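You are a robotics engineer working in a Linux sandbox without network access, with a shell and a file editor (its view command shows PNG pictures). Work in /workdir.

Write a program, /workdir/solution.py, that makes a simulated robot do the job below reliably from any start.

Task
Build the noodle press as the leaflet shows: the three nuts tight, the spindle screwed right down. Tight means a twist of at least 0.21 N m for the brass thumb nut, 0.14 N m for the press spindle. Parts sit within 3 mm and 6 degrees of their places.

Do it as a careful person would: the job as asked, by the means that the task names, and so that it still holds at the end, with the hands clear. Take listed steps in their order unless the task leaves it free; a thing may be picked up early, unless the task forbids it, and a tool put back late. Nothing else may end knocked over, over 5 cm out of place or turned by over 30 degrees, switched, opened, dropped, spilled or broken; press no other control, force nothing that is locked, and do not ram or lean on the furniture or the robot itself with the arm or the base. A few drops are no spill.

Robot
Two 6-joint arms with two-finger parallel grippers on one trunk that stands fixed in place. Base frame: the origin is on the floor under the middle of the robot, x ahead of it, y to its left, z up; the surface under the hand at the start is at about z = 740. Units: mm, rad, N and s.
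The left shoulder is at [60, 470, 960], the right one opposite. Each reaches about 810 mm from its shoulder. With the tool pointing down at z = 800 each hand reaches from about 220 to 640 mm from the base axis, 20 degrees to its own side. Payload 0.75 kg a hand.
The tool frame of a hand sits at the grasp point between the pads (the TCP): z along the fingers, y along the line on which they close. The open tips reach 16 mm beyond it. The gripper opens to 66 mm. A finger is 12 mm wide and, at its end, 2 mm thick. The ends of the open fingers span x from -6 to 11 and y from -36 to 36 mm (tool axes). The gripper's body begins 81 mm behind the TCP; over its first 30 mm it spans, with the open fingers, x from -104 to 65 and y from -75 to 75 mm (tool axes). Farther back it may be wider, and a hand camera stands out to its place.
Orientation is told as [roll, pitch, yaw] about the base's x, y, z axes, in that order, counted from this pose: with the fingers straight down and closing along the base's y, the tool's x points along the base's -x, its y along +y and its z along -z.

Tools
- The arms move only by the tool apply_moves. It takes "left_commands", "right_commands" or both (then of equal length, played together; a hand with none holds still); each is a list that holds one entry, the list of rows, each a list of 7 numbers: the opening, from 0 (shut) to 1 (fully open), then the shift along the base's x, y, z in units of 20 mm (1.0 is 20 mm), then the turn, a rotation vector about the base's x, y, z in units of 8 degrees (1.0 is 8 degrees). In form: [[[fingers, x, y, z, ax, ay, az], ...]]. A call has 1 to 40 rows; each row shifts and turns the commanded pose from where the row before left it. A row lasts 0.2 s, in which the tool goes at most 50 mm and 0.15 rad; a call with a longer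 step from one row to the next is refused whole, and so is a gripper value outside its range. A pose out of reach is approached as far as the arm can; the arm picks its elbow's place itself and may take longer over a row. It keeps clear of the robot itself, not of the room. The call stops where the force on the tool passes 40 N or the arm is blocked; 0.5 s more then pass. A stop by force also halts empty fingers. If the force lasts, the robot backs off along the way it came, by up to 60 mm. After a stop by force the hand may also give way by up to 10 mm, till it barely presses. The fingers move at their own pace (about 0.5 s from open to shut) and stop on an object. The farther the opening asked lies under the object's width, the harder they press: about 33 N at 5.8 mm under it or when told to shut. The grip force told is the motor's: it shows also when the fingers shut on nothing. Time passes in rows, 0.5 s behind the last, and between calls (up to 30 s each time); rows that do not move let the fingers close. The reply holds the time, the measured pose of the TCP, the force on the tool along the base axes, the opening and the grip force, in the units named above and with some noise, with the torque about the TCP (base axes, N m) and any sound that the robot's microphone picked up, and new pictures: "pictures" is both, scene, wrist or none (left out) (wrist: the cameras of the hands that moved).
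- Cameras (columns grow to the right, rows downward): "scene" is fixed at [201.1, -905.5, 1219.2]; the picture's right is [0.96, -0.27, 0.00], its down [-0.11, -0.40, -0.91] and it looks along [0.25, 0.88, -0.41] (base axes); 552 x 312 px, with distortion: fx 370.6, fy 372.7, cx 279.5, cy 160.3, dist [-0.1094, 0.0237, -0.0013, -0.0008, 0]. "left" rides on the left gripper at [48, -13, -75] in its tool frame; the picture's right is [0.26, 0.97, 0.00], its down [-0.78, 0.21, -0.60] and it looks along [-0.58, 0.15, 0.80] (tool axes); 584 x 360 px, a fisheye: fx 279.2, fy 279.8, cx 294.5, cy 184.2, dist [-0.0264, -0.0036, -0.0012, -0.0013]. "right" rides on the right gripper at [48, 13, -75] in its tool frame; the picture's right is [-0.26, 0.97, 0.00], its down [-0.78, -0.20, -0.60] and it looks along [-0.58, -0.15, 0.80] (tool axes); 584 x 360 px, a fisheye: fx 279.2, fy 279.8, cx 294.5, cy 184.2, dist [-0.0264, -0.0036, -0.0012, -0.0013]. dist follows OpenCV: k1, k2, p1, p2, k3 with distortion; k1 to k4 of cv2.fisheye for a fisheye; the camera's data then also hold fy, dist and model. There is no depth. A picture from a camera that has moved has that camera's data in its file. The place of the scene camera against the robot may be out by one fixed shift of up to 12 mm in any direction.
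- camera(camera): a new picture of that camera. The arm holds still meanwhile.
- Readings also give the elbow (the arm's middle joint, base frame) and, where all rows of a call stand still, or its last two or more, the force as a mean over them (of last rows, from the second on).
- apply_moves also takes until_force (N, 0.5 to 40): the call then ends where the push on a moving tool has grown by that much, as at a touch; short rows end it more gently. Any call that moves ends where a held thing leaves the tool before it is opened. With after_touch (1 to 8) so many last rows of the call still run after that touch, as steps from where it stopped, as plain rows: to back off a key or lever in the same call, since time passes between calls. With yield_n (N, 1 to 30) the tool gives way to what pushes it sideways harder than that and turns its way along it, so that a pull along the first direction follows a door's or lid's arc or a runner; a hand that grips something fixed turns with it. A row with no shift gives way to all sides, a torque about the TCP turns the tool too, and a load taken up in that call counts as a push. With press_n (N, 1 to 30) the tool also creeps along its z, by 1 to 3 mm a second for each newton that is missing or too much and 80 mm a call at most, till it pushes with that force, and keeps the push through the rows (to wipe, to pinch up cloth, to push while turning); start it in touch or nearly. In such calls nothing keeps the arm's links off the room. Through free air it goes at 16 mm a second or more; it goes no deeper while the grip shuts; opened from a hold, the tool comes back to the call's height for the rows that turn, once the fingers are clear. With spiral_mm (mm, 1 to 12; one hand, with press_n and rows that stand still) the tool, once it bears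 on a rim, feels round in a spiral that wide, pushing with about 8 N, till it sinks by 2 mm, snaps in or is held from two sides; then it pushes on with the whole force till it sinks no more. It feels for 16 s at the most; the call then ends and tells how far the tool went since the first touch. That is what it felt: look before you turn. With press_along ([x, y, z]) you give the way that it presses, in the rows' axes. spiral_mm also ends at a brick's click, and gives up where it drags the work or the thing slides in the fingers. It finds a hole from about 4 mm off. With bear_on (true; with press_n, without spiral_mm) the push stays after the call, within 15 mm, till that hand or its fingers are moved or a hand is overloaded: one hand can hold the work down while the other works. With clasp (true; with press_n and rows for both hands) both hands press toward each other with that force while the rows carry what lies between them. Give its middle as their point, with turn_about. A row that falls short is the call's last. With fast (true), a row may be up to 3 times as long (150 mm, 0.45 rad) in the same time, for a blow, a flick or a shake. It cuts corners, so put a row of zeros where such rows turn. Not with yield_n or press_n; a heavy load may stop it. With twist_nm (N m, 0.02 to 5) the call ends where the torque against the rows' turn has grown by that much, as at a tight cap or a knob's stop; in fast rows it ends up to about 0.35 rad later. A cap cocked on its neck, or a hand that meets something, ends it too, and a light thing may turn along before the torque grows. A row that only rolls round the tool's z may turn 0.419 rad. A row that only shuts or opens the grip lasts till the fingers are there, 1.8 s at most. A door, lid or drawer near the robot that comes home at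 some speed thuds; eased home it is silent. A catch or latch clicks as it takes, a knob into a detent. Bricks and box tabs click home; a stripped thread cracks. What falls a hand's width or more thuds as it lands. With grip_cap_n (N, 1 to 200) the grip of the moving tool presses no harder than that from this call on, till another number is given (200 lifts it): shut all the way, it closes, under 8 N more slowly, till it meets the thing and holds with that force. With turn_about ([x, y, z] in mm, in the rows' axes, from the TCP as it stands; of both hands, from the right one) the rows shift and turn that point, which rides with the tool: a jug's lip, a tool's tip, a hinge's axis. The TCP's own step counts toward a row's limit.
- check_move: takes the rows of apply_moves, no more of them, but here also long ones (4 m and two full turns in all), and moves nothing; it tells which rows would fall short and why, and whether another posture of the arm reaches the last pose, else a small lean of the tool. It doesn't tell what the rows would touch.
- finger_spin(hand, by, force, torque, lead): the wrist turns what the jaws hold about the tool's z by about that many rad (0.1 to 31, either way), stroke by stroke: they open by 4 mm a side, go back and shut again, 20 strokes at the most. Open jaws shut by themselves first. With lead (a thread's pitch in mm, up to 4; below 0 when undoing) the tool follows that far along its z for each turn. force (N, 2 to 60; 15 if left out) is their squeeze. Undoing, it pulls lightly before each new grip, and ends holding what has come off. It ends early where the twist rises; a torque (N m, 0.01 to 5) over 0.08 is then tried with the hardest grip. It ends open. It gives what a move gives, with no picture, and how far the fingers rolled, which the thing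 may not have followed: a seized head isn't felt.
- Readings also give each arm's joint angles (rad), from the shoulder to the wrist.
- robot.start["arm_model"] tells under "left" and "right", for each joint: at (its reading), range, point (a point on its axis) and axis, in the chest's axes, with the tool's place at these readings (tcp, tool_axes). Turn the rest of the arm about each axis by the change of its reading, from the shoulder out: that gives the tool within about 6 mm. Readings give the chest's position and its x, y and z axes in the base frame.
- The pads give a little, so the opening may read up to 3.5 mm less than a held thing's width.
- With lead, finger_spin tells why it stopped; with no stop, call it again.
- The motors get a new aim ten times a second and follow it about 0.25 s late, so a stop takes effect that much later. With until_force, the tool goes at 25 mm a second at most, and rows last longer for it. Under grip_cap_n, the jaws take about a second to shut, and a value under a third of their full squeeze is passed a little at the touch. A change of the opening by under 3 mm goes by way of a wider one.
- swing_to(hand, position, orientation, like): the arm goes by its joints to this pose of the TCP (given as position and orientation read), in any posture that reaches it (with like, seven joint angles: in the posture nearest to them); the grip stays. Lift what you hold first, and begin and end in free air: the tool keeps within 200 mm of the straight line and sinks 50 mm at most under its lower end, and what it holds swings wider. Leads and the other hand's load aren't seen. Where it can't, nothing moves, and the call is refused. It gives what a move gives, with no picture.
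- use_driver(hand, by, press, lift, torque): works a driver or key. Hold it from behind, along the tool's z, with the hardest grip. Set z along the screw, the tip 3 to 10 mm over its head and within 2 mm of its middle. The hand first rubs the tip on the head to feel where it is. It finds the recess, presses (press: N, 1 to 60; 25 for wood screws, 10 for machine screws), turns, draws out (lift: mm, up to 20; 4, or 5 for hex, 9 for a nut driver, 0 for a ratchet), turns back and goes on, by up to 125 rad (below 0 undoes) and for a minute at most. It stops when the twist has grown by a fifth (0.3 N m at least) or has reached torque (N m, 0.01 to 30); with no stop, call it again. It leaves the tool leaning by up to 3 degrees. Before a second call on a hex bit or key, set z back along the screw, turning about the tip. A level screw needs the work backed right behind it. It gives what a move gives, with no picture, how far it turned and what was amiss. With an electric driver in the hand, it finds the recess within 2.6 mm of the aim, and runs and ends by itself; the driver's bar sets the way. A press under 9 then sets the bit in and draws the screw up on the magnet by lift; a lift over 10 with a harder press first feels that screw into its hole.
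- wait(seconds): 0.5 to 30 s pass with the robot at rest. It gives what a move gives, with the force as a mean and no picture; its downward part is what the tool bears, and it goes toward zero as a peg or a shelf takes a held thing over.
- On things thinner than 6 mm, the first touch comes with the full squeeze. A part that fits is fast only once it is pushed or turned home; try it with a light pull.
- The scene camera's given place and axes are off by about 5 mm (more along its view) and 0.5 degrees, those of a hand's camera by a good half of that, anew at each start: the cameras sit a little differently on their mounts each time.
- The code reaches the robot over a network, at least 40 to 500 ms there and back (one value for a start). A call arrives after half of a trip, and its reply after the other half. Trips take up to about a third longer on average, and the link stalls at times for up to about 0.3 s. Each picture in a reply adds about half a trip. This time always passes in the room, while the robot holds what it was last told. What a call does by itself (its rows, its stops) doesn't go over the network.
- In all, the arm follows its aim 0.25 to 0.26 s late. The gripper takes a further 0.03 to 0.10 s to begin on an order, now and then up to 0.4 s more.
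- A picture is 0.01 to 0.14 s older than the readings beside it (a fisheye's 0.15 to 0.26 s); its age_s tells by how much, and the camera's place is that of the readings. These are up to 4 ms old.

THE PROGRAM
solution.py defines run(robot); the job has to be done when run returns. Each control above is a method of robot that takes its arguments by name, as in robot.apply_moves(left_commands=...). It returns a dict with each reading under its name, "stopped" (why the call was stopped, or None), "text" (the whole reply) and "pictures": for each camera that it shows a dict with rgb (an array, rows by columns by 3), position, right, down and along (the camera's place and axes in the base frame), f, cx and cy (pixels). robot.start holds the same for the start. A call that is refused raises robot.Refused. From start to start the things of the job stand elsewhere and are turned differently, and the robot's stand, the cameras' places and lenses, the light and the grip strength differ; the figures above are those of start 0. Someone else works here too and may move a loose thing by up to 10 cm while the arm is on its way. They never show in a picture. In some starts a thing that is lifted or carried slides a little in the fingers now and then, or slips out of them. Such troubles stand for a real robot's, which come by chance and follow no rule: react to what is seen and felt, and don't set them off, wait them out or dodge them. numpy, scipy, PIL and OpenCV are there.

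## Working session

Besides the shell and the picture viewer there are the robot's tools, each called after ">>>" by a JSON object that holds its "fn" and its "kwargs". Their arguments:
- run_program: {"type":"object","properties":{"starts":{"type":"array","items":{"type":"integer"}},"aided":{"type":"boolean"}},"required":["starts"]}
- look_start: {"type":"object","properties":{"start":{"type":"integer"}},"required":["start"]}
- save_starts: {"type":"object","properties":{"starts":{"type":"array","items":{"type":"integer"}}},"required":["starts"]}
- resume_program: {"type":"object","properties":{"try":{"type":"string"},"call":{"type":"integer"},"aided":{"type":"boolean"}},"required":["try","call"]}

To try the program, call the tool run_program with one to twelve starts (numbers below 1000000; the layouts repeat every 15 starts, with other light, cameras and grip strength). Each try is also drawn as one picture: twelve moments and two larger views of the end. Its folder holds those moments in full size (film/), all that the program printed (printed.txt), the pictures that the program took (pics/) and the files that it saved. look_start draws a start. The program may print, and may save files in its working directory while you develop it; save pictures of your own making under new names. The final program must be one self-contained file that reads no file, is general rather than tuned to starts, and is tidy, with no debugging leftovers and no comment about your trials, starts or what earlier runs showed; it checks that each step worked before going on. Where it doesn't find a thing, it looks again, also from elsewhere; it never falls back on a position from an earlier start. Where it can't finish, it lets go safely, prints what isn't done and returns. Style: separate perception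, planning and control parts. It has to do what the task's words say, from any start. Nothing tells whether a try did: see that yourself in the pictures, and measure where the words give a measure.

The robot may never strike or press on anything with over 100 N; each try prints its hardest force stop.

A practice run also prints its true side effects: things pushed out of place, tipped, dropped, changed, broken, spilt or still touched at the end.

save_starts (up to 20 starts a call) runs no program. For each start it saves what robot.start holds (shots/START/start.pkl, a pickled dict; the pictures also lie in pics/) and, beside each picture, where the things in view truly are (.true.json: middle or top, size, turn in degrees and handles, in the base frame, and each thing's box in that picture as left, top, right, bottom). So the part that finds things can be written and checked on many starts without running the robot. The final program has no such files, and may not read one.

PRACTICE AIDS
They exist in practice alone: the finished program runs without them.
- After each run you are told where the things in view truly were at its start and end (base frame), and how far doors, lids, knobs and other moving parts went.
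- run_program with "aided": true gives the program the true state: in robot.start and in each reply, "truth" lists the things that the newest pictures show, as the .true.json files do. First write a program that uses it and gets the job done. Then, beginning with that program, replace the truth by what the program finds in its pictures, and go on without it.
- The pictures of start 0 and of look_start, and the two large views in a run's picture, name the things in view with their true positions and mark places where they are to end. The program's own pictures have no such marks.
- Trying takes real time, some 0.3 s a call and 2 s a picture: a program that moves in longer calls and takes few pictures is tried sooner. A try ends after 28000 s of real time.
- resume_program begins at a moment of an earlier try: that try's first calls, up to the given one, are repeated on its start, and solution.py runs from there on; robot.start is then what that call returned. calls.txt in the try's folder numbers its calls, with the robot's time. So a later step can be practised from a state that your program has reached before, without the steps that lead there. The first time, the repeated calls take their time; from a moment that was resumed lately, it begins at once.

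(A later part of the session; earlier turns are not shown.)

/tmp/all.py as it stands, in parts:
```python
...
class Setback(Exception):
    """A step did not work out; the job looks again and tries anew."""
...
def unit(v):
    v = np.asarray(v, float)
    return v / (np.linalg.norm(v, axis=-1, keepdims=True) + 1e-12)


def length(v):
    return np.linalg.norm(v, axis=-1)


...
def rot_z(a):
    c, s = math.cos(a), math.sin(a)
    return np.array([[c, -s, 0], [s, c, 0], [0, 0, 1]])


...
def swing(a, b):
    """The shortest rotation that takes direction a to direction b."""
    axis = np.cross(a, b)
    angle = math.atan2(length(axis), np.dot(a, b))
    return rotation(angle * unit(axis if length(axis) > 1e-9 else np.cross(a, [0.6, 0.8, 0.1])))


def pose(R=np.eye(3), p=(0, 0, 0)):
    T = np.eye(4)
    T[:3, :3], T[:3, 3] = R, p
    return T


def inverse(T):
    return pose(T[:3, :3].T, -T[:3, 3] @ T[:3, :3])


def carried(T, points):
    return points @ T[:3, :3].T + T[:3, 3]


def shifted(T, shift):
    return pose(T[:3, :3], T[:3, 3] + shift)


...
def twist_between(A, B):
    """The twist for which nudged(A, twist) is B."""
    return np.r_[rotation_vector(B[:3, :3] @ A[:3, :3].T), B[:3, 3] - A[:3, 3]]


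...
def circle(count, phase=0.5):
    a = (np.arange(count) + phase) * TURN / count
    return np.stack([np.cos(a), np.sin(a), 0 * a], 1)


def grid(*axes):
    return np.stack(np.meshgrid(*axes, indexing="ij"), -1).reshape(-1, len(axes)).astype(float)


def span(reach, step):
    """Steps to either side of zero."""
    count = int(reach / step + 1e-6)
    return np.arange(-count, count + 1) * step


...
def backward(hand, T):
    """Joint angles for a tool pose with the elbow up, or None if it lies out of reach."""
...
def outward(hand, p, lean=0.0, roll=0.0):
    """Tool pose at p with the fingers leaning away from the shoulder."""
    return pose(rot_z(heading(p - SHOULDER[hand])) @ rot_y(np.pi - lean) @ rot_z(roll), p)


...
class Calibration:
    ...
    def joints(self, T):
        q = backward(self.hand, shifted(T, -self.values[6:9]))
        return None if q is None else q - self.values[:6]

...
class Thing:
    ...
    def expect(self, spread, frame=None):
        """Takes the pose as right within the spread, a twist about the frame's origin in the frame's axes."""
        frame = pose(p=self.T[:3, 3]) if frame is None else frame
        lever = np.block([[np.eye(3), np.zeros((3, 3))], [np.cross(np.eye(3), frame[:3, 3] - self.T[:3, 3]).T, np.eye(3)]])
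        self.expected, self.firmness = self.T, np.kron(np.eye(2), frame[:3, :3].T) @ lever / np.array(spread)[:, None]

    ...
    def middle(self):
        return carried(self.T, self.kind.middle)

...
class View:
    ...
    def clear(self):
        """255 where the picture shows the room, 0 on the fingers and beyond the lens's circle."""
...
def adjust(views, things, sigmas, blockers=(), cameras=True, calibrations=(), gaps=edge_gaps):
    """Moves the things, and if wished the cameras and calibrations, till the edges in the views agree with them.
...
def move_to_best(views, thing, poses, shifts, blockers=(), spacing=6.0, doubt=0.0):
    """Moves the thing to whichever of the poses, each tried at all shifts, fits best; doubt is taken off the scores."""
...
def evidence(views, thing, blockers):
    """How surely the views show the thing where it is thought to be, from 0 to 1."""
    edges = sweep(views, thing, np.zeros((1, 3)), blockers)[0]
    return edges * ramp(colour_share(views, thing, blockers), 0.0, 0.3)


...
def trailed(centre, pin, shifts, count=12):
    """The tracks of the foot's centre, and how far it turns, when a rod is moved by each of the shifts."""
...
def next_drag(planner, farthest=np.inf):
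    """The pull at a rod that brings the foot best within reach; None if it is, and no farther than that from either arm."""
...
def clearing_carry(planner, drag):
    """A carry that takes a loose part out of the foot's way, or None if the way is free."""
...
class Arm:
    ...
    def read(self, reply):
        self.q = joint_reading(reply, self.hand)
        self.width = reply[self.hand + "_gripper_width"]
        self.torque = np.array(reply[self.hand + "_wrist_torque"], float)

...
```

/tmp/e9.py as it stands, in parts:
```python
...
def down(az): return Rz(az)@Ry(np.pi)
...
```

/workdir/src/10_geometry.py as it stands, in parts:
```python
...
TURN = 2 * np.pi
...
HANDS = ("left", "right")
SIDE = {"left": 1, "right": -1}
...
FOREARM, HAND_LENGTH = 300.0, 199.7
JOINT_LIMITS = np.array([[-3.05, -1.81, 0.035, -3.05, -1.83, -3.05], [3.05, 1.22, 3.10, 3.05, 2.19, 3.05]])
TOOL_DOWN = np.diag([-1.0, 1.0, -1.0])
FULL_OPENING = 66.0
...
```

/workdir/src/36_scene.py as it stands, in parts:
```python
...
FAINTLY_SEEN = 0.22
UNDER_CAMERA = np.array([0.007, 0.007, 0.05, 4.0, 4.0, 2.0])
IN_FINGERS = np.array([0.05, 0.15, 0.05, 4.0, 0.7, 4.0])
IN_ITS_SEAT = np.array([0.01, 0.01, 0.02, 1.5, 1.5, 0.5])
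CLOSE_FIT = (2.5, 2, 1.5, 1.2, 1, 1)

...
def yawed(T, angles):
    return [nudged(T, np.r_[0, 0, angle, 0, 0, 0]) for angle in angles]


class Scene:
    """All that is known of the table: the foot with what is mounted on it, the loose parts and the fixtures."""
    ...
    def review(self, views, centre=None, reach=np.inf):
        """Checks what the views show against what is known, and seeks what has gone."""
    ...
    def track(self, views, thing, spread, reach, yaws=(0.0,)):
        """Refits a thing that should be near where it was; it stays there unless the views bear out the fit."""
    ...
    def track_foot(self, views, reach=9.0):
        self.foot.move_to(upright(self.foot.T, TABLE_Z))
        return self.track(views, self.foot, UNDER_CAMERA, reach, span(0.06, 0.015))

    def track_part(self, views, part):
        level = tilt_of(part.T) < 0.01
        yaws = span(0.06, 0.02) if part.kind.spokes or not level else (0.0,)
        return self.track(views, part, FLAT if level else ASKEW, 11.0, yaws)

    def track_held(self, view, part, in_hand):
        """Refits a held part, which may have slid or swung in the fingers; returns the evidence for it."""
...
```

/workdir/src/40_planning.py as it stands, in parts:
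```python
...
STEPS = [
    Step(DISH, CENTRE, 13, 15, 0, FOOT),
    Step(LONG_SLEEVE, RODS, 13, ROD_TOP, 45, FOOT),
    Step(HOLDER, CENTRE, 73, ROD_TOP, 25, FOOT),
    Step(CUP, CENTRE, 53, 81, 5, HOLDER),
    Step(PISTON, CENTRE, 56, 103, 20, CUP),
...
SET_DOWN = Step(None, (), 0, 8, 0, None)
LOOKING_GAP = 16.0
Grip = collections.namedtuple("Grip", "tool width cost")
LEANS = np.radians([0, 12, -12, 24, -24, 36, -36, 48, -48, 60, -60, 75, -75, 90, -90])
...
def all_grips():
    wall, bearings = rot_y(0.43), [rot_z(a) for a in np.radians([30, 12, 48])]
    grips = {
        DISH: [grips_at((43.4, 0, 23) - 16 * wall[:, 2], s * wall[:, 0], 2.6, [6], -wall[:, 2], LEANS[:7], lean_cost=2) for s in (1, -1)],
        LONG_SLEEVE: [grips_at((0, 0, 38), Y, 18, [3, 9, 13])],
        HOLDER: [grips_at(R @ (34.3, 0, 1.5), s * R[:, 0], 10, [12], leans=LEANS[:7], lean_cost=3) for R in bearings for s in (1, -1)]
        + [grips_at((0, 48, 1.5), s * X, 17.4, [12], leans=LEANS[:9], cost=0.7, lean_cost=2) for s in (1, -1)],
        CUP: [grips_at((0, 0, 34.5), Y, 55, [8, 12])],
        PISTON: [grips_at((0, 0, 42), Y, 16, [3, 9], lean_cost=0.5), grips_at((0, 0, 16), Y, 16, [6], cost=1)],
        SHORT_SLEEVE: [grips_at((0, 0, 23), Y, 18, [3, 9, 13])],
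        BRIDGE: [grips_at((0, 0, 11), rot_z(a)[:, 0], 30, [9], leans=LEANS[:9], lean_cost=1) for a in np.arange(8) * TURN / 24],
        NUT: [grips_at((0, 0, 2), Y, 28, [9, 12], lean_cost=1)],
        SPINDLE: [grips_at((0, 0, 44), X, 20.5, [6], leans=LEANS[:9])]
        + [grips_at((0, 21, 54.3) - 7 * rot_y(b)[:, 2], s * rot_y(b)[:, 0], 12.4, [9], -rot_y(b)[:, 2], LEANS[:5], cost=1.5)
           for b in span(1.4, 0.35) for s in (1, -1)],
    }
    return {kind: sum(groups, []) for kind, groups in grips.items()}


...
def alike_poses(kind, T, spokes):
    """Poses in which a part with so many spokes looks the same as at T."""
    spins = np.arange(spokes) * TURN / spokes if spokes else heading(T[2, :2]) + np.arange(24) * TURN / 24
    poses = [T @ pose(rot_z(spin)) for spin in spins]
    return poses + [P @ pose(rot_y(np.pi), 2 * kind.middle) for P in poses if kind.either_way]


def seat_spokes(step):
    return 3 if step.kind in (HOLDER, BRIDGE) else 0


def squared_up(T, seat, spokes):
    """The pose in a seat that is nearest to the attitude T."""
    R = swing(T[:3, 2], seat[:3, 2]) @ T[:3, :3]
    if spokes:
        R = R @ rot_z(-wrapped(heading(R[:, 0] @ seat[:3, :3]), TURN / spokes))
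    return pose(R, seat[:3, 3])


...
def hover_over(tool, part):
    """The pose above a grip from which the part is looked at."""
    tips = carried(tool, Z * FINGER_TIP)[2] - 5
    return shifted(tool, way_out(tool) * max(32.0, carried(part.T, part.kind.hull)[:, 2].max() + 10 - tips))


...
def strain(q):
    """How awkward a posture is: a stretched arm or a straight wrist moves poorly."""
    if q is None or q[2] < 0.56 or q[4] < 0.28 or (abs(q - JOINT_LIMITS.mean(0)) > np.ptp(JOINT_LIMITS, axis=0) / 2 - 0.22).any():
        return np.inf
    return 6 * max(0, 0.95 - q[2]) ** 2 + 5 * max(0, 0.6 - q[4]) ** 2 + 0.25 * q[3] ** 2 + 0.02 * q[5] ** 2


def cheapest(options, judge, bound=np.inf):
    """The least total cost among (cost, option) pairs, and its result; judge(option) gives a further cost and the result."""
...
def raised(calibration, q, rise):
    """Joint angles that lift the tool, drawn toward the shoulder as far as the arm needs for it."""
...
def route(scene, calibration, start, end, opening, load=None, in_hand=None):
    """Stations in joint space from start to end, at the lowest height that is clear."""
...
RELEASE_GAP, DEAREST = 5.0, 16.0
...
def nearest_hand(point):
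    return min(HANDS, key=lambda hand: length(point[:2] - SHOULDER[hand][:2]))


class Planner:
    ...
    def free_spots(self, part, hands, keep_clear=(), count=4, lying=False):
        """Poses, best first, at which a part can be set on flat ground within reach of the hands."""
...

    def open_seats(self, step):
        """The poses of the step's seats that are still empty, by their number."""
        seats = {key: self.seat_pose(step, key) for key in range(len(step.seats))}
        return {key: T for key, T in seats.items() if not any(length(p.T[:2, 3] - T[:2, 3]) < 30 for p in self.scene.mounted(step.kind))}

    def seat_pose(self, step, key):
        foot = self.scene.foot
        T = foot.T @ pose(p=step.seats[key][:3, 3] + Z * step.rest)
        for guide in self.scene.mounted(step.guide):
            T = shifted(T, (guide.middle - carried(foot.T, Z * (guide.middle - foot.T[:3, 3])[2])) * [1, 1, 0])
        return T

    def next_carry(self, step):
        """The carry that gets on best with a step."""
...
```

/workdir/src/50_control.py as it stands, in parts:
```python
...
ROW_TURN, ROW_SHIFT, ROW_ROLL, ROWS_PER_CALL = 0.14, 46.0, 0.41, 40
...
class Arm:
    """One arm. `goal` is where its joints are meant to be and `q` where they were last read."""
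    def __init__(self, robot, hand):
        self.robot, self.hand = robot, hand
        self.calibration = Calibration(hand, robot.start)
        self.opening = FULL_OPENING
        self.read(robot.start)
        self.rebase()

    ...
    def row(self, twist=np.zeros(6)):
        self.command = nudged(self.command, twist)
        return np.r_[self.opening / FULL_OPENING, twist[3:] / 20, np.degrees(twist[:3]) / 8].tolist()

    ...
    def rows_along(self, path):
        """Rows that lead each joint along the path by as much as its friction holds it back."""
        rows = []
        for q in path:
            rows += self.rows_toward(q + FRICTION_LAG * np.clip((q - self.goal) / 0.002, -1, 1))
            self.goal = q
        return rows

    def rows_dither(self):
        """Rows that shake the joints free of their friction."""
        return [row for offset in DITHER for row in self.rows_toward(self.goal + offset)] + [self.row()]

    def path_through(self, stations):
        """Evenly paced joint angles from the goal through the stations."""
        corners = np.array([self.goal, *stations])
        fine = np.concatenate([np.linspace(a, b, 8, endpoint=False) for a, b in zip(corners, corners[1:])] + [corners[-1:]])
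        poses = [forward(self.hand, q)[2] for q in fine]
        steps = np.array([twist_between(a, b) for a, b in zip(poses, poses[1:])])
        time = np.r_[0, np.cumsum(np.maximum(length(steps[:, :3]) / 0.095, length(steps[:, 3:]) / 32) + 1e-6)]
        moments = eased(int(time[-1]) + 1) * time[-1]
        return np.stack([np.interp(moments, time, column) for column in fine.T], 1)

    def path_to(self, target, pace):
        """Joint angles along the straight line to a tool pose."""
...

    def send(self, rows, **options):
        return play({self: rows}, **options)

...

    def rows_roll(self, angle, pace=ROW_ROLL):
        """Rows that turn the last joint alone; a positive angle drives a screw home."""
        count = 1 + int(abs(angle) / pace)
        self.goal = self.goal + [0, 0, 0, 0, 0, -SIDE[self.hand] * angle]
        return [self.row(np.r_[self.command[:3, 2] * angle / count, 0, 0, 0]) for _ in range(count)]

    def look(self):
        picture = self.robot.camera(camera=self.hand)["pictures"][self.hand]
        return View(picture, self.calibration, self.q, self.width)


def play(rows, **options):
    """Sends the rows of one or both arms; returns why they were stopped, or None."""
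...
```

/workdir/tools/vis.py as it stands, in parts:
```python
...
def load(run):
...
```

```bash
cd /workdir; export OPENBLAS_NUM_THREADS=1; python - <<'E'
s=open('src/40_planning.py').read()
s=s.replace("[12], leans=LEANS[:7], lean_cost=3)","[12], leans=LEANS[:9], lean_cost=3)")
s=s.replace("    if q is None or q[2] < 0.56 or q[4] < 0.28 or (abs(q - JOINT_LIMITS.mean(0)) > np.ptp(JOINT_LIMITS, axis=0) / 2 - 0.22).any():","    if q is None or (q < WORKING_RANGE[0]).any() or (q > WORKING_RANGE[1]).any():")
open('src/40_planning.py','w').write(s)
s=open('src/10_geometry.py').read()
s=s.replace("JOINT_LIMITS = np.array([[-3.05, -1.81, 0.035, -3.05, -1.83, -3.05], [3.05, 1.22, 3.10, 3.05, 2.19, 3.05]])","WORKING_RANGE = np.array([[-2.0, -1.6, 0.56, -2.8, 0.28, -2.8], [2.0, 1.18, 2.9, 2.8, 2.0, 2.8]])")
open('src/10_geometry.py','w').write(s)
E
(timeout 560 python tools/plansim.py 5 9 11 > /tmp/o0 2>&1 &  timeout 560 python tools/plansim.py 7 8 0 13 > /tmp/o1 2>&1; wait); tail -n 7 /tmp/o0 /tmp/o1 | cut -c1-900; cat runs/012*/printed.txt | cut -c1-220 | tail -42
```

```text
==> /tmp/o0 <==
5: S:r0>0@573,-314(0) L:r0>0@303,-24(0) DRAGr0(-120,56)->(355,-179) dis:r25>25(2) L:r12>12d15(1) L:r48>48(2) L:l30>60d15(4) hol:l0>0@566,155(0) hol:l48>48d25(7) cup:r12>12d5(2) pis:r0>0d5(0) S:r0>0(0) S:l36>36(1) S:l48>48(2) bri:r12>12(1) nut:r24>24(1) nut:r24>24(1) nut:r24>24(1) spi:r0>0(0) (26 s)
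9: pis:r0>0@481,-382(0) DRAGr12(-136,-32)->(363,-88) dis:r25>25(2) L:r24>24d10(1) L:l12>12d15(1) L:l48>48d45(5) hol:l24>24d15(2) cup:r12>12d5(1) pis:r0>0d5(0) S:l12>12(0) S:l24>24(1) S:l41>48d5(3) bri:r12>12(1) nut:l12>12(0) nut:l24>24(1) nut:r12>12(1) spi:r0>0(0) (28 s)
11: DRAGr0(-144,72)->(360,-86) dis:r25>25(2) L:l24>24d10(1) L:l24>24d10(1) L:l48>48d45(4) hol:l24>24d15(2) cup:r12>12d5(1) pis:r12>12d10(1) S:l12>12(0) S:l24>24(0) S:l48>48d20(3) bri:r24>24(1) nut:l12>12(0) nut:l12>12(0) nut:r24>24(1) spi:r0>0(0) (21 s)

==> /tmp/o1 <==
7: S:l0>0@508,402~(1) DRAGr24(-96,-24)->(399,-68) dis:r25>25(2) L:l12>12d15(1) L:r24>24d10(1) L:l36>36(1) hol:l12>12(2) cup:r12>12d5(2) pis:l23>36d5(1) S:l12>12(0) S:l36>36(1) S:l30>60(4) bri:r12>12(1) nut:l12>12(0) nut:l36>36(1) nut:l36>36(2) spi:r23>23(2) (20 s)
8: DRAGr0(-48,40)->(388,-35) dis:r25>25(2) L:l12>12d15(1) L:r24>24d10(1) L:l24>24d10(1) hol:l0>0(1) cup:r24>24d5(2) pis:l11>24d5(1) S:l12>12(0) S:l43>48(2) S:l38>0@288,89~(1) S:r30>60d10(3) bri:r12>12(1) nut:l0>0(0) nut:l12>12(0) nut:l36>36(2) spi:r12>12(0) (26 s)
0: DRAGl0(-136,-32)->(377,26) dis:r25>25(2) L:l12>12d15(1) L:l12>12d15(1) L:l31>60(4) hol:l0>0(1) cup:r12>24d5(2) pis:l7>12d10(0) S:l0>0(0) S:l0>0(0) S:l24>24(1) bri:r24>24(1) nut:l0>0(0) nut:l0>0(0) nut:l24>24(1) spi:r24>24(0) (21 s)
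13: pis:r0>0@467,-347(0) S:r0>0@562,-357(0) L:r0>0@372,-377(0) DRAGr12(-152,-40)->(367,-91) dis:r11>25(2) L:r12>12d15(1) L:l24>24d10(1) L:l48>48d45(4) hol:l36>36d20(4) cup:r12>12d5(1) pis:r0>0d10(0) S:r0>0(0) S:l24>24(0) S:l48>48d5(3) bri:r4>12(1) nut:l12>12(0) nut:l24>24(1) nut:l48>48(4) spi:r0>0(0) (21 s)
                  ^^^^^^^^^^^^^^^^^^^^^^^^^^^^^^^^^^^^^^
RuntimeError: unreachable [ 540. -172.  970.]
start 7
start 8
  settle  [-1.3 -0.1 -2. ]5 [ 0.7  0.8 -1. ]4
at l 11.8 [392.8 153.2 768.6] e [ 2.8 -0.8  0.6] F [0.2, -0.4, 1.8] T [0.05, 0.02, -0.03] w 53.0 0.1 
grip l 12.9 [392.8 153.3 768.5] e [ 2.8 -0.7  0.5] F [-0.2, -1.7, 3.8] T [-0.02, 0.0, -0.02] w 27.7 32.9 
    truth nut [391.0, 155.0, 757.0] 37.0 0
lift l 16.1 [390.9 153.5 928.7] e [ 0.9 -0.5 -1.3] F [-0.2, -0.4, -3.0] T [-0.04, -0.03, 0.09] w 27.7 33.2 
    truth nut [465.0, 117.0, 757.0] -90.0 0
  settle  [ 0.9  0.8 -4.7]11 [-0.1  0.5 -2.5]6 [-0.3 -1.   0.9]3
    truth nut [379.0, 12.0, 906.0] 25.0 0
  settle  [ 1.1 -1.5  6.6]10 [-0.3  0.5 -1.7]3
ins l 32.9 [380.4   8.8 903.8] e [-0.1 -1.3  5.3] F [1.8, -3.1, 1.4] T [0.03, -0.01, -0.01] w 27.3 33.3 
    truth nut [380.0, 11.0, 893.0] 23.0 2
roll l 35.3 [376.4  12.3 901.2] e [-4.1  2.2  2.7] F [-2.0, 2.7, 8.7] T [0.23, 0.04, 0.12] w 27.3 32.5 
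    truth nut [380.0, 11.0, 890.0] -139.0 0
back l 41.0 [378.1  10.1 899.1] e [-2.4 -0.1  1.6] F [-1.8, 2.4, 0.1] T [-0.07, -0.01, -0.04] w 37.4 0.1 
roll l 45.6 [379.1  10.9 898.2] e [-1.4  0.7  0.7] F [-1.1, 0.2, 0.0] T [0.1, -0.03, 0.06] w 28.1 33.4 
    truth nut [380.0, 11.0, 889.0] -98.0 0
back l 51.4 [379.3  10.1 896.9] e [-1.2 -0.   0.4] F [0.5, -1.6, 0.6] T [0.01, 0.02, -0.06] w 37.1 0.1 
roll l 56.0 [378.6  11.1 895.8] e [-1.9  1.  -0.7] F [-3.8, 5.0, 0.4] T [0.01, -0.05, 0.07] w 27.7 33.1 
    truth nut [380.0, 11.0, 888.0] -58.0 0
back l 61.8 [378.6  10.6 895.5] e [-1.9  0.5  0. ] F [-1.2, -0.1, 0.6] T [0.08, 0.03, -0.05] w 36.7 0.1 
roll l 66.4 [379.3  10.7 894.6] e [-1.2  0.6 -0.9] F [-0.5, 0.3, 0.0] T [0.13, 0.01, 0.05] w 27.3 33.0 
    truth nut [380.0, 11.0, 887.0] -18.0 0
back l 72.1 [379.   10.7 895.5] e [-1.5  0.6  1. ] F [-1.3, 1.5, 0.1] T [-0.05, 0.02, -0.05] w 37.1 0.0 
roll l 76.7 [378.7  11.1 894.4] e [-1.8  1.  -0.1] F [-3.7, 5.1, 0.6] T [0.03, -0.07, 0.05] w 28.1 32.8 
    truth nut [380.0, 11.0, 886.0] 21.0 0
back l 82.4 [378.1  11.3 891.9] e [-2.4  1.2 -1.6] F [-1.9, 1.5, 0.0] T [0.05, 0.0, -0.03] w 37.1 0.1 
roll l 87.1 [378.6  11.2 891.1] e [-1.9  1.1 -2.4] F [-0.8, 1.1, 0.1] T [0.02, 0.07, 0.06] w 27.7 32.9 
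    truth nut [380.0, 11.0, 885.0] 62.0 0
back l 92.8 [379.   10.2 891.2] e [-1.5  0.1 -1.3] F [2.3, -3.8, 1.3] T [0.06, 0.0, -0.05] w 36.7 0.1 
roll l 97.4 [379.6  10.3 890.4] e [-0.9  0.2 -2.1] F [0.6, -1.4, -0.6] T [0.18, -0.06, 0.05] w 27.3 32.9 
    truth nut [380.0, 11.0, 884.0] 102.0 0
back l 103.1 [379.5  10.5 890.1] e [-1.   0.4 -1.4] F [-1.4, 0.2, -0.7] T [-0.04, 0.0, -0.04] w 37.1 0.0 
roll l 106.5 [376.2  14.2 889.8] e [0. 0. 0.] F [-2.3, 4.0, 3.7] T [0.02, 0.11, -0.29] w 26.9 33.0 stopped in row 8 (left hand): the torque grew by the amount asked; the commanded pose is now the measured one
    truth nut [380.0, 11.0, 883.0] -6.0 0
    truth iron press foot [415.0, -50.0, 814.0] -90.0 0
    truth brass thumb nut [547.0, 41.0, 747.0] -42.0 0
    truth brass thumb nut [465.0, 117.0, 757.0] -90.0 0
    truth brass thumb nut [380.0, 11.0, 883.0] -6.0 0
```

```bash
cd /workdir; export OPENBLAS_NUM_THREADS=1; python - <<'E'
s=open('src/50_control.py').read()
s=s.replace('''        self.opening = FULL_OPENING
        self.read''','''        self.opening, self.load, self.in_hand, self.parked = FULL_OPENING, None, None, False
        self.read''')
a=s.index("    def send(self"); b=s.index("    def rows_roll(")
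s=s[:a]+'''    def rows_line(self, target, pace=16.0):
        return self.rows_along(self.path_to(target, pace))

    def go(self, rows, hold=0):
        """Plays rows that nothing is meant to stop."""
        stopped = play({self: rows + [self.row()] * hold})
        if stopped:
            raise Setback("the %s arm was %s" % (self.hand, stopped))

    def settle(self, rows=(), tolerance=0.6, rounds=3):
        """Plays the rows, then trims the command till the readings meet the goal."""
        rows = list(rows)
        for _ in range(rounds):
            self.go(rows + self.rows_dither())
            miss, rows = self.miss, []
            aside = miss[3:] + (np.cross(miss[:3], self.tool[:3, :3] @ self.in_hand[:3, 3]) if self.load else 0)
            if length(aside[:2]) < tolerance and abs(miss[5]) < 1.5 + tolerance and length(miss[:3]) < 0.012 * tolerance:
                break
            limit = np.repeat([0.05, 12.0], 3)
            self.trim = np.clip(self.trim - miss * [0.8, 0.8, 0.8, 1, 1, 0.7], -limit, limit)

    def set_opening(self, opening):
        self.opening = min(max(opening, 0.0), FULL_OPENING)
        self.go([self.row()])

    def close_on(self, width):
        """Shuts the fingers, and tells whether they hold something of that width."""
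        self.set_opening(0)
        return self.holds(width)

    def holds(self, width):
        return max(1.0, width - 4.5) < self.width < width + 3.0

'''+s[b:]
open('src/50_control.py','w').write(s)
s=open('src/36_scene.py').read()
s=s.replace("FLAT if level else ASKEW, 11.0","STANDING if level else ASKEW, 11.0")
s=s.replace("IN_FINGERS =","STANDING = np.array([1e-4, 1e-4, 0.05, 3.0, 3.0, 1.2])\nIN_FINGERS =")
s+='''
    def track_seated(self, view, part, seat, highest):
        """Fits a part that was let go over its seat, and may have stuck on its way down."""
        shifts = grid(span(2, 1.0), span(2, 1.0), np.arange(0, highest + 4, 1.0))
        move_to_best([view], part, [seat], shifts, self.things, doubt=0.02 * length(shifts[:, :2]) + 0.001 * shifts[:, 2])
        part.expect(NEAR_ITS_SEAT)
        adjust([view], [part], CLOSE_FIT, self.things, cameras=False)
        return evidence([view], part, self.things)

    def follow_foot(self, view, rod, pin, turn):
        """Refits the foot after one of its rods was drawn to the pin, which turned it by about that much."""
        held = pose(rot_z(turn) @ (self.foot.T @ rod)[:3, :3], (*pin[:2], TABLE_Z))
        poses = [T @ inverse(rod) for T in yawed(held, span(0.6, 0.015))]
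        move_to_best([view], self.foot, poses, grid(span(6, 1.5), span(6, 1.5), [0]), self.things, 10)
        return self.track_foot([view])
'''
s=s.replace("CLOSE_FIT =","NEAR_ITS_SEAT = np.array([0.03, 0.03, 0.02, 1.5, 1.5, 2.0])\nCLOSE_FIT =")
open('src/36_scene.py','w').write(s)
E
cat > src/60_job.py <<'E'


# ======================================================================================
# The job
# ======================================================================================

# Places from which the left hand looks at the table, as x, y, z, lean and roll; the right hand's are their mirror images.
STATIONS = [(500, 560, 980, 0.1, 1.4), (420, 560, 980, -0.15, 2.0), (520, 400, 980, 0.35, 2.7), (430, 300, 1000, 0.0, 1.4),
            (290, 390, 1000, -0.15, 0.0), (560, 210, 990, 0.45, -2.7), (400, 10, 990, 0.45, -2.7), (390, 130, 1000, 0.0, -1.4),
            (270, 170, 1000, -0.15, 0.0)]
PARKED = (330, 420, 1030, 0.0, 0.0)
MOST_SETBACKS = 12

Thread = collections.namedtuple("Thread", "pitch home tcp width stroke lift torque")
THREADS = {NUT: Thread(1.25, 135.0, 19.5, 28.0, 5.4, 0.0, 0.33), SPINDLE: Thread(1.75, 122.7, 60.0, 20.5, np.pi, 25.0, 0.25)}


def station_pose(hand, x, y, z, lean, roll):
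    return outward(hand, np.array([x, y * SIDE[hand], z], float), lean, roll * SIDE[hand])


class Job:
    def __init__(self, robot):
        self.arms = {hand: Arm(robot, hand) for hand in HANDS}
        self.scene = self.planner = self.focus = None
        self.tight, self.surveys, self.drags = [], 0, 0

    # ---------------------------------------------------------------- getting about

    def rows_to(self, arm, tool):
        """Rows that take a hand to a pose by a clear way, once the other arm is out of it."""
        end = arm.calibration.joints(tool)
        if end is None:
            raise Setback("a pose lies out of reach")
        rows, arm.parked = [], False
        for q in route(self.scene, arm.calibration, arm.goal, end, max(arm.opening, arm.width), arm.load, arm.in_hand):
            rows += arm.rows_along(arm.path_through([q])) if abs(q - arm.goal).max() > 1e-6 else []
        return rows

    def park(self, arm):
        if not arm.parked:
            arm.go(self.rows_to(arm, station_pose(arm.hand, *PARKED)), hold=1)
            arm.parked = True

    def call_up(self, hand, opening):
        """Gives the table over to one arm, and opens its fingers."""
        self.park(self.arms[HANDS[hand == HANDS[0]]])
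        arm = self.arms[hand]
        if abs(arm.opening - opening) > 0.5:
            arm.opening = opening
        return arm

    def withdraw(self, arm, opening, part):
        """Lets go of a part and draws the fingers off it."""
        arm.set_opening(opening)
        arm.load = None
        arm.go(arm.rows_line(hover_over(arm.aim, part), pace=10), hold=2)

    # ---------------------------------------------------------------- looking

    def tour(self):
        """Views of the whole table from both hands, each time from slightly other places."""
        if self.scene:
            for arm in self.arms.values():
                self.park(arm)
        other = np.array([25 * math.sin(2.1 * self.surveys), 30 * math.sin(4 * self.surveys), 0, 0, 0])
        self.surveys += 1
        views = []
        for pair in zip(STATIONS, STATIONS[::-1]):
            rows = {}
            for arm, station in zip(self.arms.values(), pair):
                arm.opening, arm.parked = FULL_OPENING, False
                q = backward(arm.hand, station_pose(arm.hand, *(station + other)))
                rows[arm] = arm.rows_along(arm.path_through([q])) + [arm.row()]
            if play(rows):
                raise Setback("the arms were stopped while looking round")
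            views += [arm.look() for arm in rows]
        return views

    def glance(self, point):
        """A few views of one place from the nearest hand."""
        arm = self.call_up(nearest_hand(point), FULL_OPENING)

        def remoteness(station):
            camera = station_pose(arm.hand, *station) @ arm.calibration.mount()
            return length(point - camera[:3, 3]) / max(0.05, unit(point - camera[:3, 3]) @ camera[:3, 2]) ** 3

        views = []
        for station in sorted(sorted(STATIONS, key=remoteness)[:4], key=lambda station: station[4]):
            arm.go(self.rows_to(arm, station_pose(arm.hand, *station)), hold=1)
            views.append(arm.look())
        return views

    def survey(self):
        if self.scene is None:
            self.scene = Scene(self.tour())
            self.planner = Planner(self.scene, {hand: arm.calibration for hand, arm in self.arms.items()})
        else:
            self.scene.review(self.tour())

    def find_foot_in(self, view):
        if self.scene.track_foot([view]) < FAINTLY_SEEN:
            raise Setback("the press foot is not where it was")

    # ---------------------------------------------------------------- taking and putting

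    def take(self, arm, carry):
        part, grip = carry.part, carry.grip
        part.T, self.focus = carry.take.T, carry.part.middle
        arm.settle(self.rows_to(arm, hover_over(part.T @ grip.tool, part)), rounds=1)
        for _ in range(3):
            before = part.middle
            if self.scene.track_part([arm.look()], part) < FAINTLY_SEEN:
                raise Setback("the %s is not where it was" % part.kind.name)
            arm.settle(arm.rows_line(hover_over(part.T @ grip.tool, part)), tolerance=1.2, rounds=2)
            if length(part.middle - before) < 5:
                break
        arm.go(arm.rows_line(shifted(part.T @ grip.tool, -Z), pace=8), hold=3)
        if length(arm.miss[3:5]) > 2.5 or arm.miss[5] > 2.5:
            arm.settle(tolerance=1.5, rounds=2)
        if not arm.close_on(grip.width):
            self.withdraw(arm, carry.take.opening, part)
            raise Setback("the fingers missed the %s" % part.kind.name)
        arm.load, arm.in_hand = part, inverse(grip.tool)

    def rows_lift(self, arm):
        """Rows that lift the load straight up, off any peg or rod."""
        T = arm.aim @ arm.in_hand
        on_press = length((T - self.scene.foot.T)[:2, 3]) < FOOT_RADIUS - 10
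        return arm.rows_line(shifted(arm.aim, Z * max(36.0, on_press * (TABLE_Z + ROD_TOP + 14 - T[2, 3]))), pace=12)

    def sight_load(self, arm):
        """Looks at the load, and measures how it sits in the fingers."""
        view, part = arm.look(), arm.load
        part.T = view.tool @ arm.in_hand
        if self.scene.track_held(view, part, arm.in_hand) > FAINTLY_SEEN:
            arm.in_hand = inverse(view.tool) @ part.T
        else:
            part.T = view.tool @ arm.in_hand
        return view

    def set_down(self, arm, spot, width):
        """Sets the load on the ground in the pose given."""
        part = arm.load
        arm.settle(self.rows_lift(arm) + self.rows_to(arm, shifted(spot, Z * 24) @ inverse(arm.in_hand)), rounds=1)
        self.focus = spot[:3, 3]
        self.sight_load(arm)
        tool = squared_up(part.T, spot, 0) @ inverse(arm.in_hand)
        arm.settle(arm.rows_line(shifted(tool, Z * 12)), tolerance=1.5, rounds=2)
        arm.go(arm.rows_line(shifted(tool, -Z * 3), pace=4), hold=3)
        part.T = tool @ arm.in_hand
        self.withdraw(arm, width + 2 * RELEASE_GAP + 4, part)
        if self.scene.track_part([arm.look()], part) < FAINTLY_SEEN:
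            raise Setback("the %s did not stay where it was set down" % part.kind.name)

    def over_seat(self, arm, step, key, height):
        """The tool pose that holds the load over its seat, with its underside at that height above the table."""
        T = squared_up(arm.aim @ arm.in_hand, self.planner.seat_pose(step, key), seat_spokes(step))
        return T @ pose(p=Z * (height - step.rest)) @ inverse(arm.in_hand)

    def sight_seat(self, arm, step, key):
        """Looks at the load and its seat; returns the twist that would bring the one into the other."""
        view = self.sight_load(arm)
        self.find_foot_in(view)
        for guide in self.scene.mounted(step.guide):
            self.scene.track([view], guide, IN_ITS_SEAT, 2.0)
        return twist_between(arm.load.T, squared_up(arm.load.T, self.planner.seat_pose(step, key), seat_spokes(step)))

    def line_up(self, arm, step, key, height, near):
        """Brings the load over its seat till the picture shows it that near."""
        for _ in range(4):
            gap = self.sight_seat(arm, step, key)
            if length(gap[3:5]) < near and length(gap[:3]) < near / 70:
                return
            arm.settle(arm.rows_line(self.over_seat(arm, step, key, height)), tolerance=1.0, rounds=2)

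    def enter(self, arm, step, key):
        """Gets the load's first millimetres into its seat."""
        depth = min(14.0, step.entry - step.rest + 5)
        for attempt in range(6):
            self.line_up(arm, step, key, step.entry + LOOKING_GAP, 2.5)
            aside = circle(4)[attempt % 4] * 1.1 * (attempt > 1)
            arm.settle(arm.rows_line(shifted(self.over_seat(arm, step, key, step.entry + 4), aside), pace=6), tolerance=0.5, rounds=4)
            rows = arm.rows_line(shifted(arm.aim, -Z * (4 + depth)), pace=3)
            for _ in range(2):
                arm.go(rows, hold=2)
                gap = self.sight_seat(arm, step, key)
                if length(gap[3:5]) < 2.6 and -gap[5] < max(1.5, step.entry - step.rest - 3.5):
                    return
                rows = arm.rows_wiggle()
            arm.settle(arm.rows_line(shifted(arm.aim, Z * (depth + LOOKING_GAP)), pace=6), rounds=1)
        raise Setback("the %s does not go into its place" % step.kind.name)

    def mount(self, arm, step, put, width):
        """Puts the load into its seat."""
        part, key = arm.load, put.seat
        above = max(step.entry, ROD_TOP) + LOOKING_GAP
        arm.settle(self.rows_lift(arm) + self.rows_to(arm, shifted(put.T, Z * (above - step.rest)) @ inverse(arm.in_hand)), rounds=1)
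        self.focus = self.scene.foot.middle
        if step.entry < ROD_TOP:
            self.line_up(arm, step, key, above, 5.0)
            arm.settle(arm.rows_line(self.over_seat(arm, step, key, step.entry + LOOKING_GAP)), rounds=1)
        self.enter(arm, step, key)
        rows = arm.rows_along(arm.path_to(self.over_seat(arm, step, key, step.rest + (put.drop or -3)), 9))
        for _ in range(3):
            arm.go(rows, hold=2)
            if arm.miss[5] < 6:
                break
            rows = arm.rows_wiggle()
        part.T = arm.tool @ arm.in_hand
        self.withdraw(arm, width + 2 * RELEASE_GAP, part)
        self.check_seat(arm, part, step, key)

    def check_seat(self, arm, part, step, key):
        view, released = arm.look(), part.T
        part.T = squared_up(released, self.planner.seat_pose(step, key), seat_spokes(step))
        self.find_foot_in(view)
        seat = squared_up(released, self.planner.seat_pose(step, key), seat_spokes(step))
        score = self.scene.track_seated(view, part, seat, max(0, released[2, 3] - seat[2, 3]))
        gap = twist_between(seat, part.T)
        if score < FAINTLY_SEEN or length(gap[3:5]) > 2.8 or abs(gap[5]) > 3.0 or length(gap[:2]) > 0.09:
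            raise Setback("the %s does not sit in its place" % part.kind.name)
        part.T = shifted(seat, gap[3:] * [1, 1, 0] * (step.entry < ROD_TOP))
        self.scene.loose.remove(part)
        self.scene.foot.riders.append(part)

    def carry_out(self, carry):
        arm = self.call_up(carry.hand, carry.take.opening)
        self.take(arm, carry)
        if carry.step is SET_DOWN:
            self.set_down(arm, carry.put.T, carry.grip.width)
        else:
            self.mount(arm, carry.step, carry.put, carry.grip.width)

    # ---------------------------------------------------------------- drawing the foot nearer

    def draw_foot(self, drag):
        arm, foot, rod = self.call_up(drag.hand, 40.0), self.scene.foot, RODS[drag.rod]
        self.focus, self.drags = foot.middle, self.drags + 1
        rise = Z * (TABLE_Z + ROD_TOP + 36 - drag.tool[2, 3])
        expected = (foot.T @ rod)[:3, 3]
        arm.settle(self.rows_to(arm, shifted(drag.tool, rise)), rounds=1)
        self.find_foot_in(arm.look())
        pin = (foot.T @ rod)[:3, 3]
        tool = shifted(drag.tool, (pin - expected) * [1, 1, 0])
        arm.settle(arm.rows_line(shifted(tool, rise)), tolerance=1.5, rounds=2)
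        arm.go(arm.rows_line(tool), hold=2)
        arm.set_opening(0)
        held, lag = arm.width > 3, np.zeros(3)
        for share in (0.4, 0.75, 1, 1) if held else ():
            arm.go(arm.rows_line(shifted(tool, share * drag.shift + lag), pace=7), hold=2)
            lag = np.clip(-arm.miss[3:], -24, 24) * [1, 1, 0]
        moved = (arm.tool - tool)[:3, 3] * [1, 1, 0]
        arm.go(arm.rows_line(shifted(tool, moved)) + arm.rows_dither())
        arm.set_opening(40.0)
        arm.go(arm.rows_line(shifted(arm.aim, rise)), hold=2)
        turn = trailed(foot.T[:2, 3], pin[:2], moved[None, :2])[1][0]
        if self.scene.follow_foot(arm.look(), rod, pin + moved, turn) < FAINTLY_SEEN or not held:
            raise Setback("the press foot did not follow the hand")

    # ---------------------------------------------------------------- screwing

    def sight_screw(self, arm, part):
        """Looks at a nut or the spindle; returns how far it still is above its home."""
        view, foot, home = arm.look(), self.scene.foot, THREADS[part.kind].home
        self.find_foot_in(view)
        local = inverse(foot.T) @ part.T
        lowest = foot.T @ shifted(local, Z * (home - local[2, 3]))
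        if self.scene.track_screw(view, part, lowest) < FAINTLY_SEEN:
            raise Setback("the %s is not on its thread" % part.kind.name)
        return (inverse(foot.T) @ part.T)[2, 3] - home

    def screw(self, part):
        """Turns a nut or the spindle home, stroke by stroke, and tightens it."""
        thread = THREADS[part.kind]
        hand, tool = self.planner.turning_pose(part, thread)
        arm = self.call_up(hand, thread.width + 14)
        self.focus = self.scene.foot.middle
        arm.settle(self.rows_to(arm, hover_over(tool, part)), rounds=1)
        for _ in range(4):
            left = self.sight_screw(arm, part)
            tool = self.planner.turning_pose(part, thread, [hand])[1]
            arm.settle(arm.rows_along(arm.path_through([arm.calibration.joints(hover_over(tool, part))])), tolerance=0.8)
            arm.go(arm.rows_line(tool, pace=8), hold=2)
            tight = self.turn_home(arm, thread, left)
            self.withdraw(arm, thread.width + 14, part)
            if self.sight_screw(arm, part) < 1.5 and tight:
                self.tight.append(part)
                return
        raise Setback("the %s does not go home" % part.kind.name)

    def turn_home(self, arm, thread, left):
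        """Strokes till the twist rises; tells whether it then bore the full torque."""
        sink = thread.pitch * thread.stroke / TURN
        for _ in range(int((left + 3) / sink) + 1):
            if not arm.close_on(thread.width):
                return False
            pace = ROW_ROLL if left - sink > 1.5 else 0.16
            if play({arm: arm.rows_roll(thread.stroke, pace)}, twist_nm=0.6 * thread.torque):
                return arm.tighten(thread.torque)
            left -= sink
            arm.set_opening(thread.width + 11)
            rows = arm.rows_line(shifted(arm.aim, Z * thread.lift), pace=10) if thread.lift else []
            rows += arm.rows_roll(-thread.stroke)
            arm.go(rows + arm.rows_line(shifted(arm.aim, -Z * (thread.lift + sink * (left > 0))), pace=10), hold=1)
        return False

    # ---------------------------------------------------------------- the order of things

    def next_step(self):
        """Does the next piece of the job; returns False once nothing is left."""
        scene, planner = self.scene, self.planner
        for step in STEPS:
            seats = planner.open_seats(step)
            slack = [part for part in scene.mounted(step.kind) if step.kind in THREADS and part not in self.tight]
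            if seats or slack:
                break
        else:
            return False
        if scene.missing and self.surveys < 3 or seats and not any(part.kind is step.kind for part in scene.loose):
            self.focus = None
            raise Setback("not found: " + ", ".join(kind.name for kind in scene.missing))
        drag = next_drag(planner, np.inf if self.drags else 720.0)
        carry = clearing_carry(planner, drag) if drag else planner.next_carry(step) if seats else None
        if carry:
            self.carry_out(carry)
        elif drag:
            self.draw_foot(drag)
        else:
            self.screw(slack[0])
        return True

    def free_hand(self, arm):
        """Empties a hand after a setback and lifts it clear."""
        part = arm.load
        if part and arm.width > 1.0:
            part.T = arm.tool @ arm.in_hand
            width = arm.width
            self.set_down(arm, self.planner.spot_for_load(arm.hand, part, Grip(inverse(arm.in_hand), width, 0)), width)
        elif not arm.parked:
            if part:
                self.scene.loose.remove(part)
                arm.load, self.focus = None, arm.tool[:3, 3] * [1, 1, 0] + Z * BOARD_Z
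            arm.set_opening(max(arm.opening, arm.width + 10))
            lifted = raised(arm.calibration, arm.goal, 40)
            arm.go(arm.rows_along(arm.path_through([arm.goal if lifted is None else lifted])))

    def recover(self):
        """Empties the hands and looks anew, first at the place of the trouble, then everywhere."""
        if self.scene:
            for arm in self.arms.values():
                self.free_hand(arm)
            focus, self.focus = self.focus, None
            if focus is not None:
                self.scene.review(self.glance(focus), focus, 190.0)
                if not self.scene.missing:
                    return
        self.survey()

    def undone(self):
        mounted = self.scene.foot.riders if self.scene else []
        left = [kind.name for kind in PARTS for _ in range(kind.count - sum(part.kind is kind for part in mounted))]
        return ["place a " + name for name in left] + ["tighten a " + p.kind.name for p in mounted if p.kind in THREADS and p not in self.tight]

    def run(self):
        for _ in range(MOST_SETBACKS):
            try:
                self.recover()
                while self.next_step():
                    pass
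                break
            except Setback as setback:
                print("Setback:", setback)
        self.finish()

    def finish(self):
        for arm in self.arms.values():
            try:
                if self.scene:
                    self.free_hand(arm) if self.undone() else None
                    self.park(arm)
            except Setback as setback:
                print("Could not clear the %s hand: %s" % (arm.hand, setback))
        print("Not done: " + "; ".join(self.undone()) if self.undone() else "The noodle press is built.")


def run(robot):
    Job(robot).run()
E
python - <<'E'
s=open('/workdir/src/50_control.py').read()
s=s.replace('''    def path_through(''','''    def rows_wiggle(self, radius=7.0):
        """Rows that rub the load round in a spiral, out and in again, while it bears on something."""
        rows, centre = [], self.command[:3, 3]
        for t in np.linspace(0, 1, 21)[1:]:
            point = centre + radius * math.sin(np.pi * t) * rot_z(2.5 * TURN * t)[:, 0]
            rows.append(self.row(np.r_[0, 0, 0, point - self.command[:3, 3]]))
        return rows

    def path_through(''')
s=s.replace('''    def look(self):''','''    def tighten(self, torque):
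        """Turns on slowly till the grip bears the torque; tells whether it did."""
        room = 2.93 + SIDE[self.hand] * self.q[5]
        stopped = play({self: self.rows_roll(min(0.9, room), 0.05)}, twist_nm=torque)
        return "torque" in (stopped or "")

    def look(self):''')
open('/workdir/src/50_control.py','w').write(s)
s=open('/workdir/src/40_planning.py').read()
s=s.replace('''    def open_seats(''','''    def spot_for_load(self, hand, part, grip):
        """A pose on free ground for a part that is already held."""
        around = self.scene.foot.middle[:2] + np.vstack([circle(60) * radius for radius in (60, 120, 170)])[:, :2]
        spots = [(rank, spot) for rank, spot in enumerate(sum((self.free_spots(part, [hand], [around], 4, lying) for lying in (False, True)), []))]
        put = cheapest(spots, lambda spot: self.put(hand, part, grip, SET_DOWN, {0: spot}))[1]
        if put is None:
            raise Setback("no place to set the %s down" % part.kind.name)
        return put.T

    def turning_pose(self, part, thread, hands=HANDS):
        """The hand and the upright tool pose at which a stroke on a nut or the spindle begins."""
        options = []
        for hand, T in itertools.product(hands, alike_poses(NUT, part.T, part.kind.spokes)[:part.kind.spokes or 24]):
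            tool = pose(swing(T[:3, 2], Z) @ T[:3, :3] @ rot_z(np.pi / 2) @ TOOL_DOWN, carried(T, Z * thread.tcp))
            q, above = (self.calibrations[hand].joints(shifted(tool, Z * rise)) for rise in (0, 32))
            if above is not None and above[2] > 0.3:
                first = SIDE[hand] * q[5]
                options.append((4 * abs(first - thread.stroke / 2 - 0.1) * (first > 2.9 or part.kind is SPINDLE) + abs(first - 2.8) * (part.kind is NUT) - 3 * q[2], hand, tool))
        if not options:
            raise Setback("the %s lies out of reach" % part.kind.name)
        return min(options, key=lambda option: option[0])[1:]

    def open_seats(''')
open('/workdir/src/40_planning.py','w').write(s)
s=open('/workdir/src/36_scene.py').read()
s=s.replace('''    def follow_foot(''','''    def track_screw(self, view, part, lowest):
        """Fits a nut or the spindle somewhere on its thread, above its lowest pose."""
        poses = yawed(lowest, np.arange(0, np.pi, 0.02) if part.kind.spokes else [0.0])
        shifts = grid(span(1, 1.0), span(1, 1.0), np.arange(-1, 18, 0.5))
        move_to_best([view], part, poses, shifts, self.things, doubt=0.02 * length(shifts[:, :2]))
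        part.expect(ON_ITS_THREAD)
        adjust([view], [part], CLOSE_FIT, self.things, cameras=False)
        return evidence([view], part, self.things)

    def follow_foot(''').replace("CLOSE_FIT =","ON_ITS_THREAD = np.array([0.005, 0.005, 0.05, 0.4, 0.4, 2.0])\nCLOSE_FIT =")
open('/workdir/src/36_scene.py','w').write(s)
E
```

```text
(no output)
```

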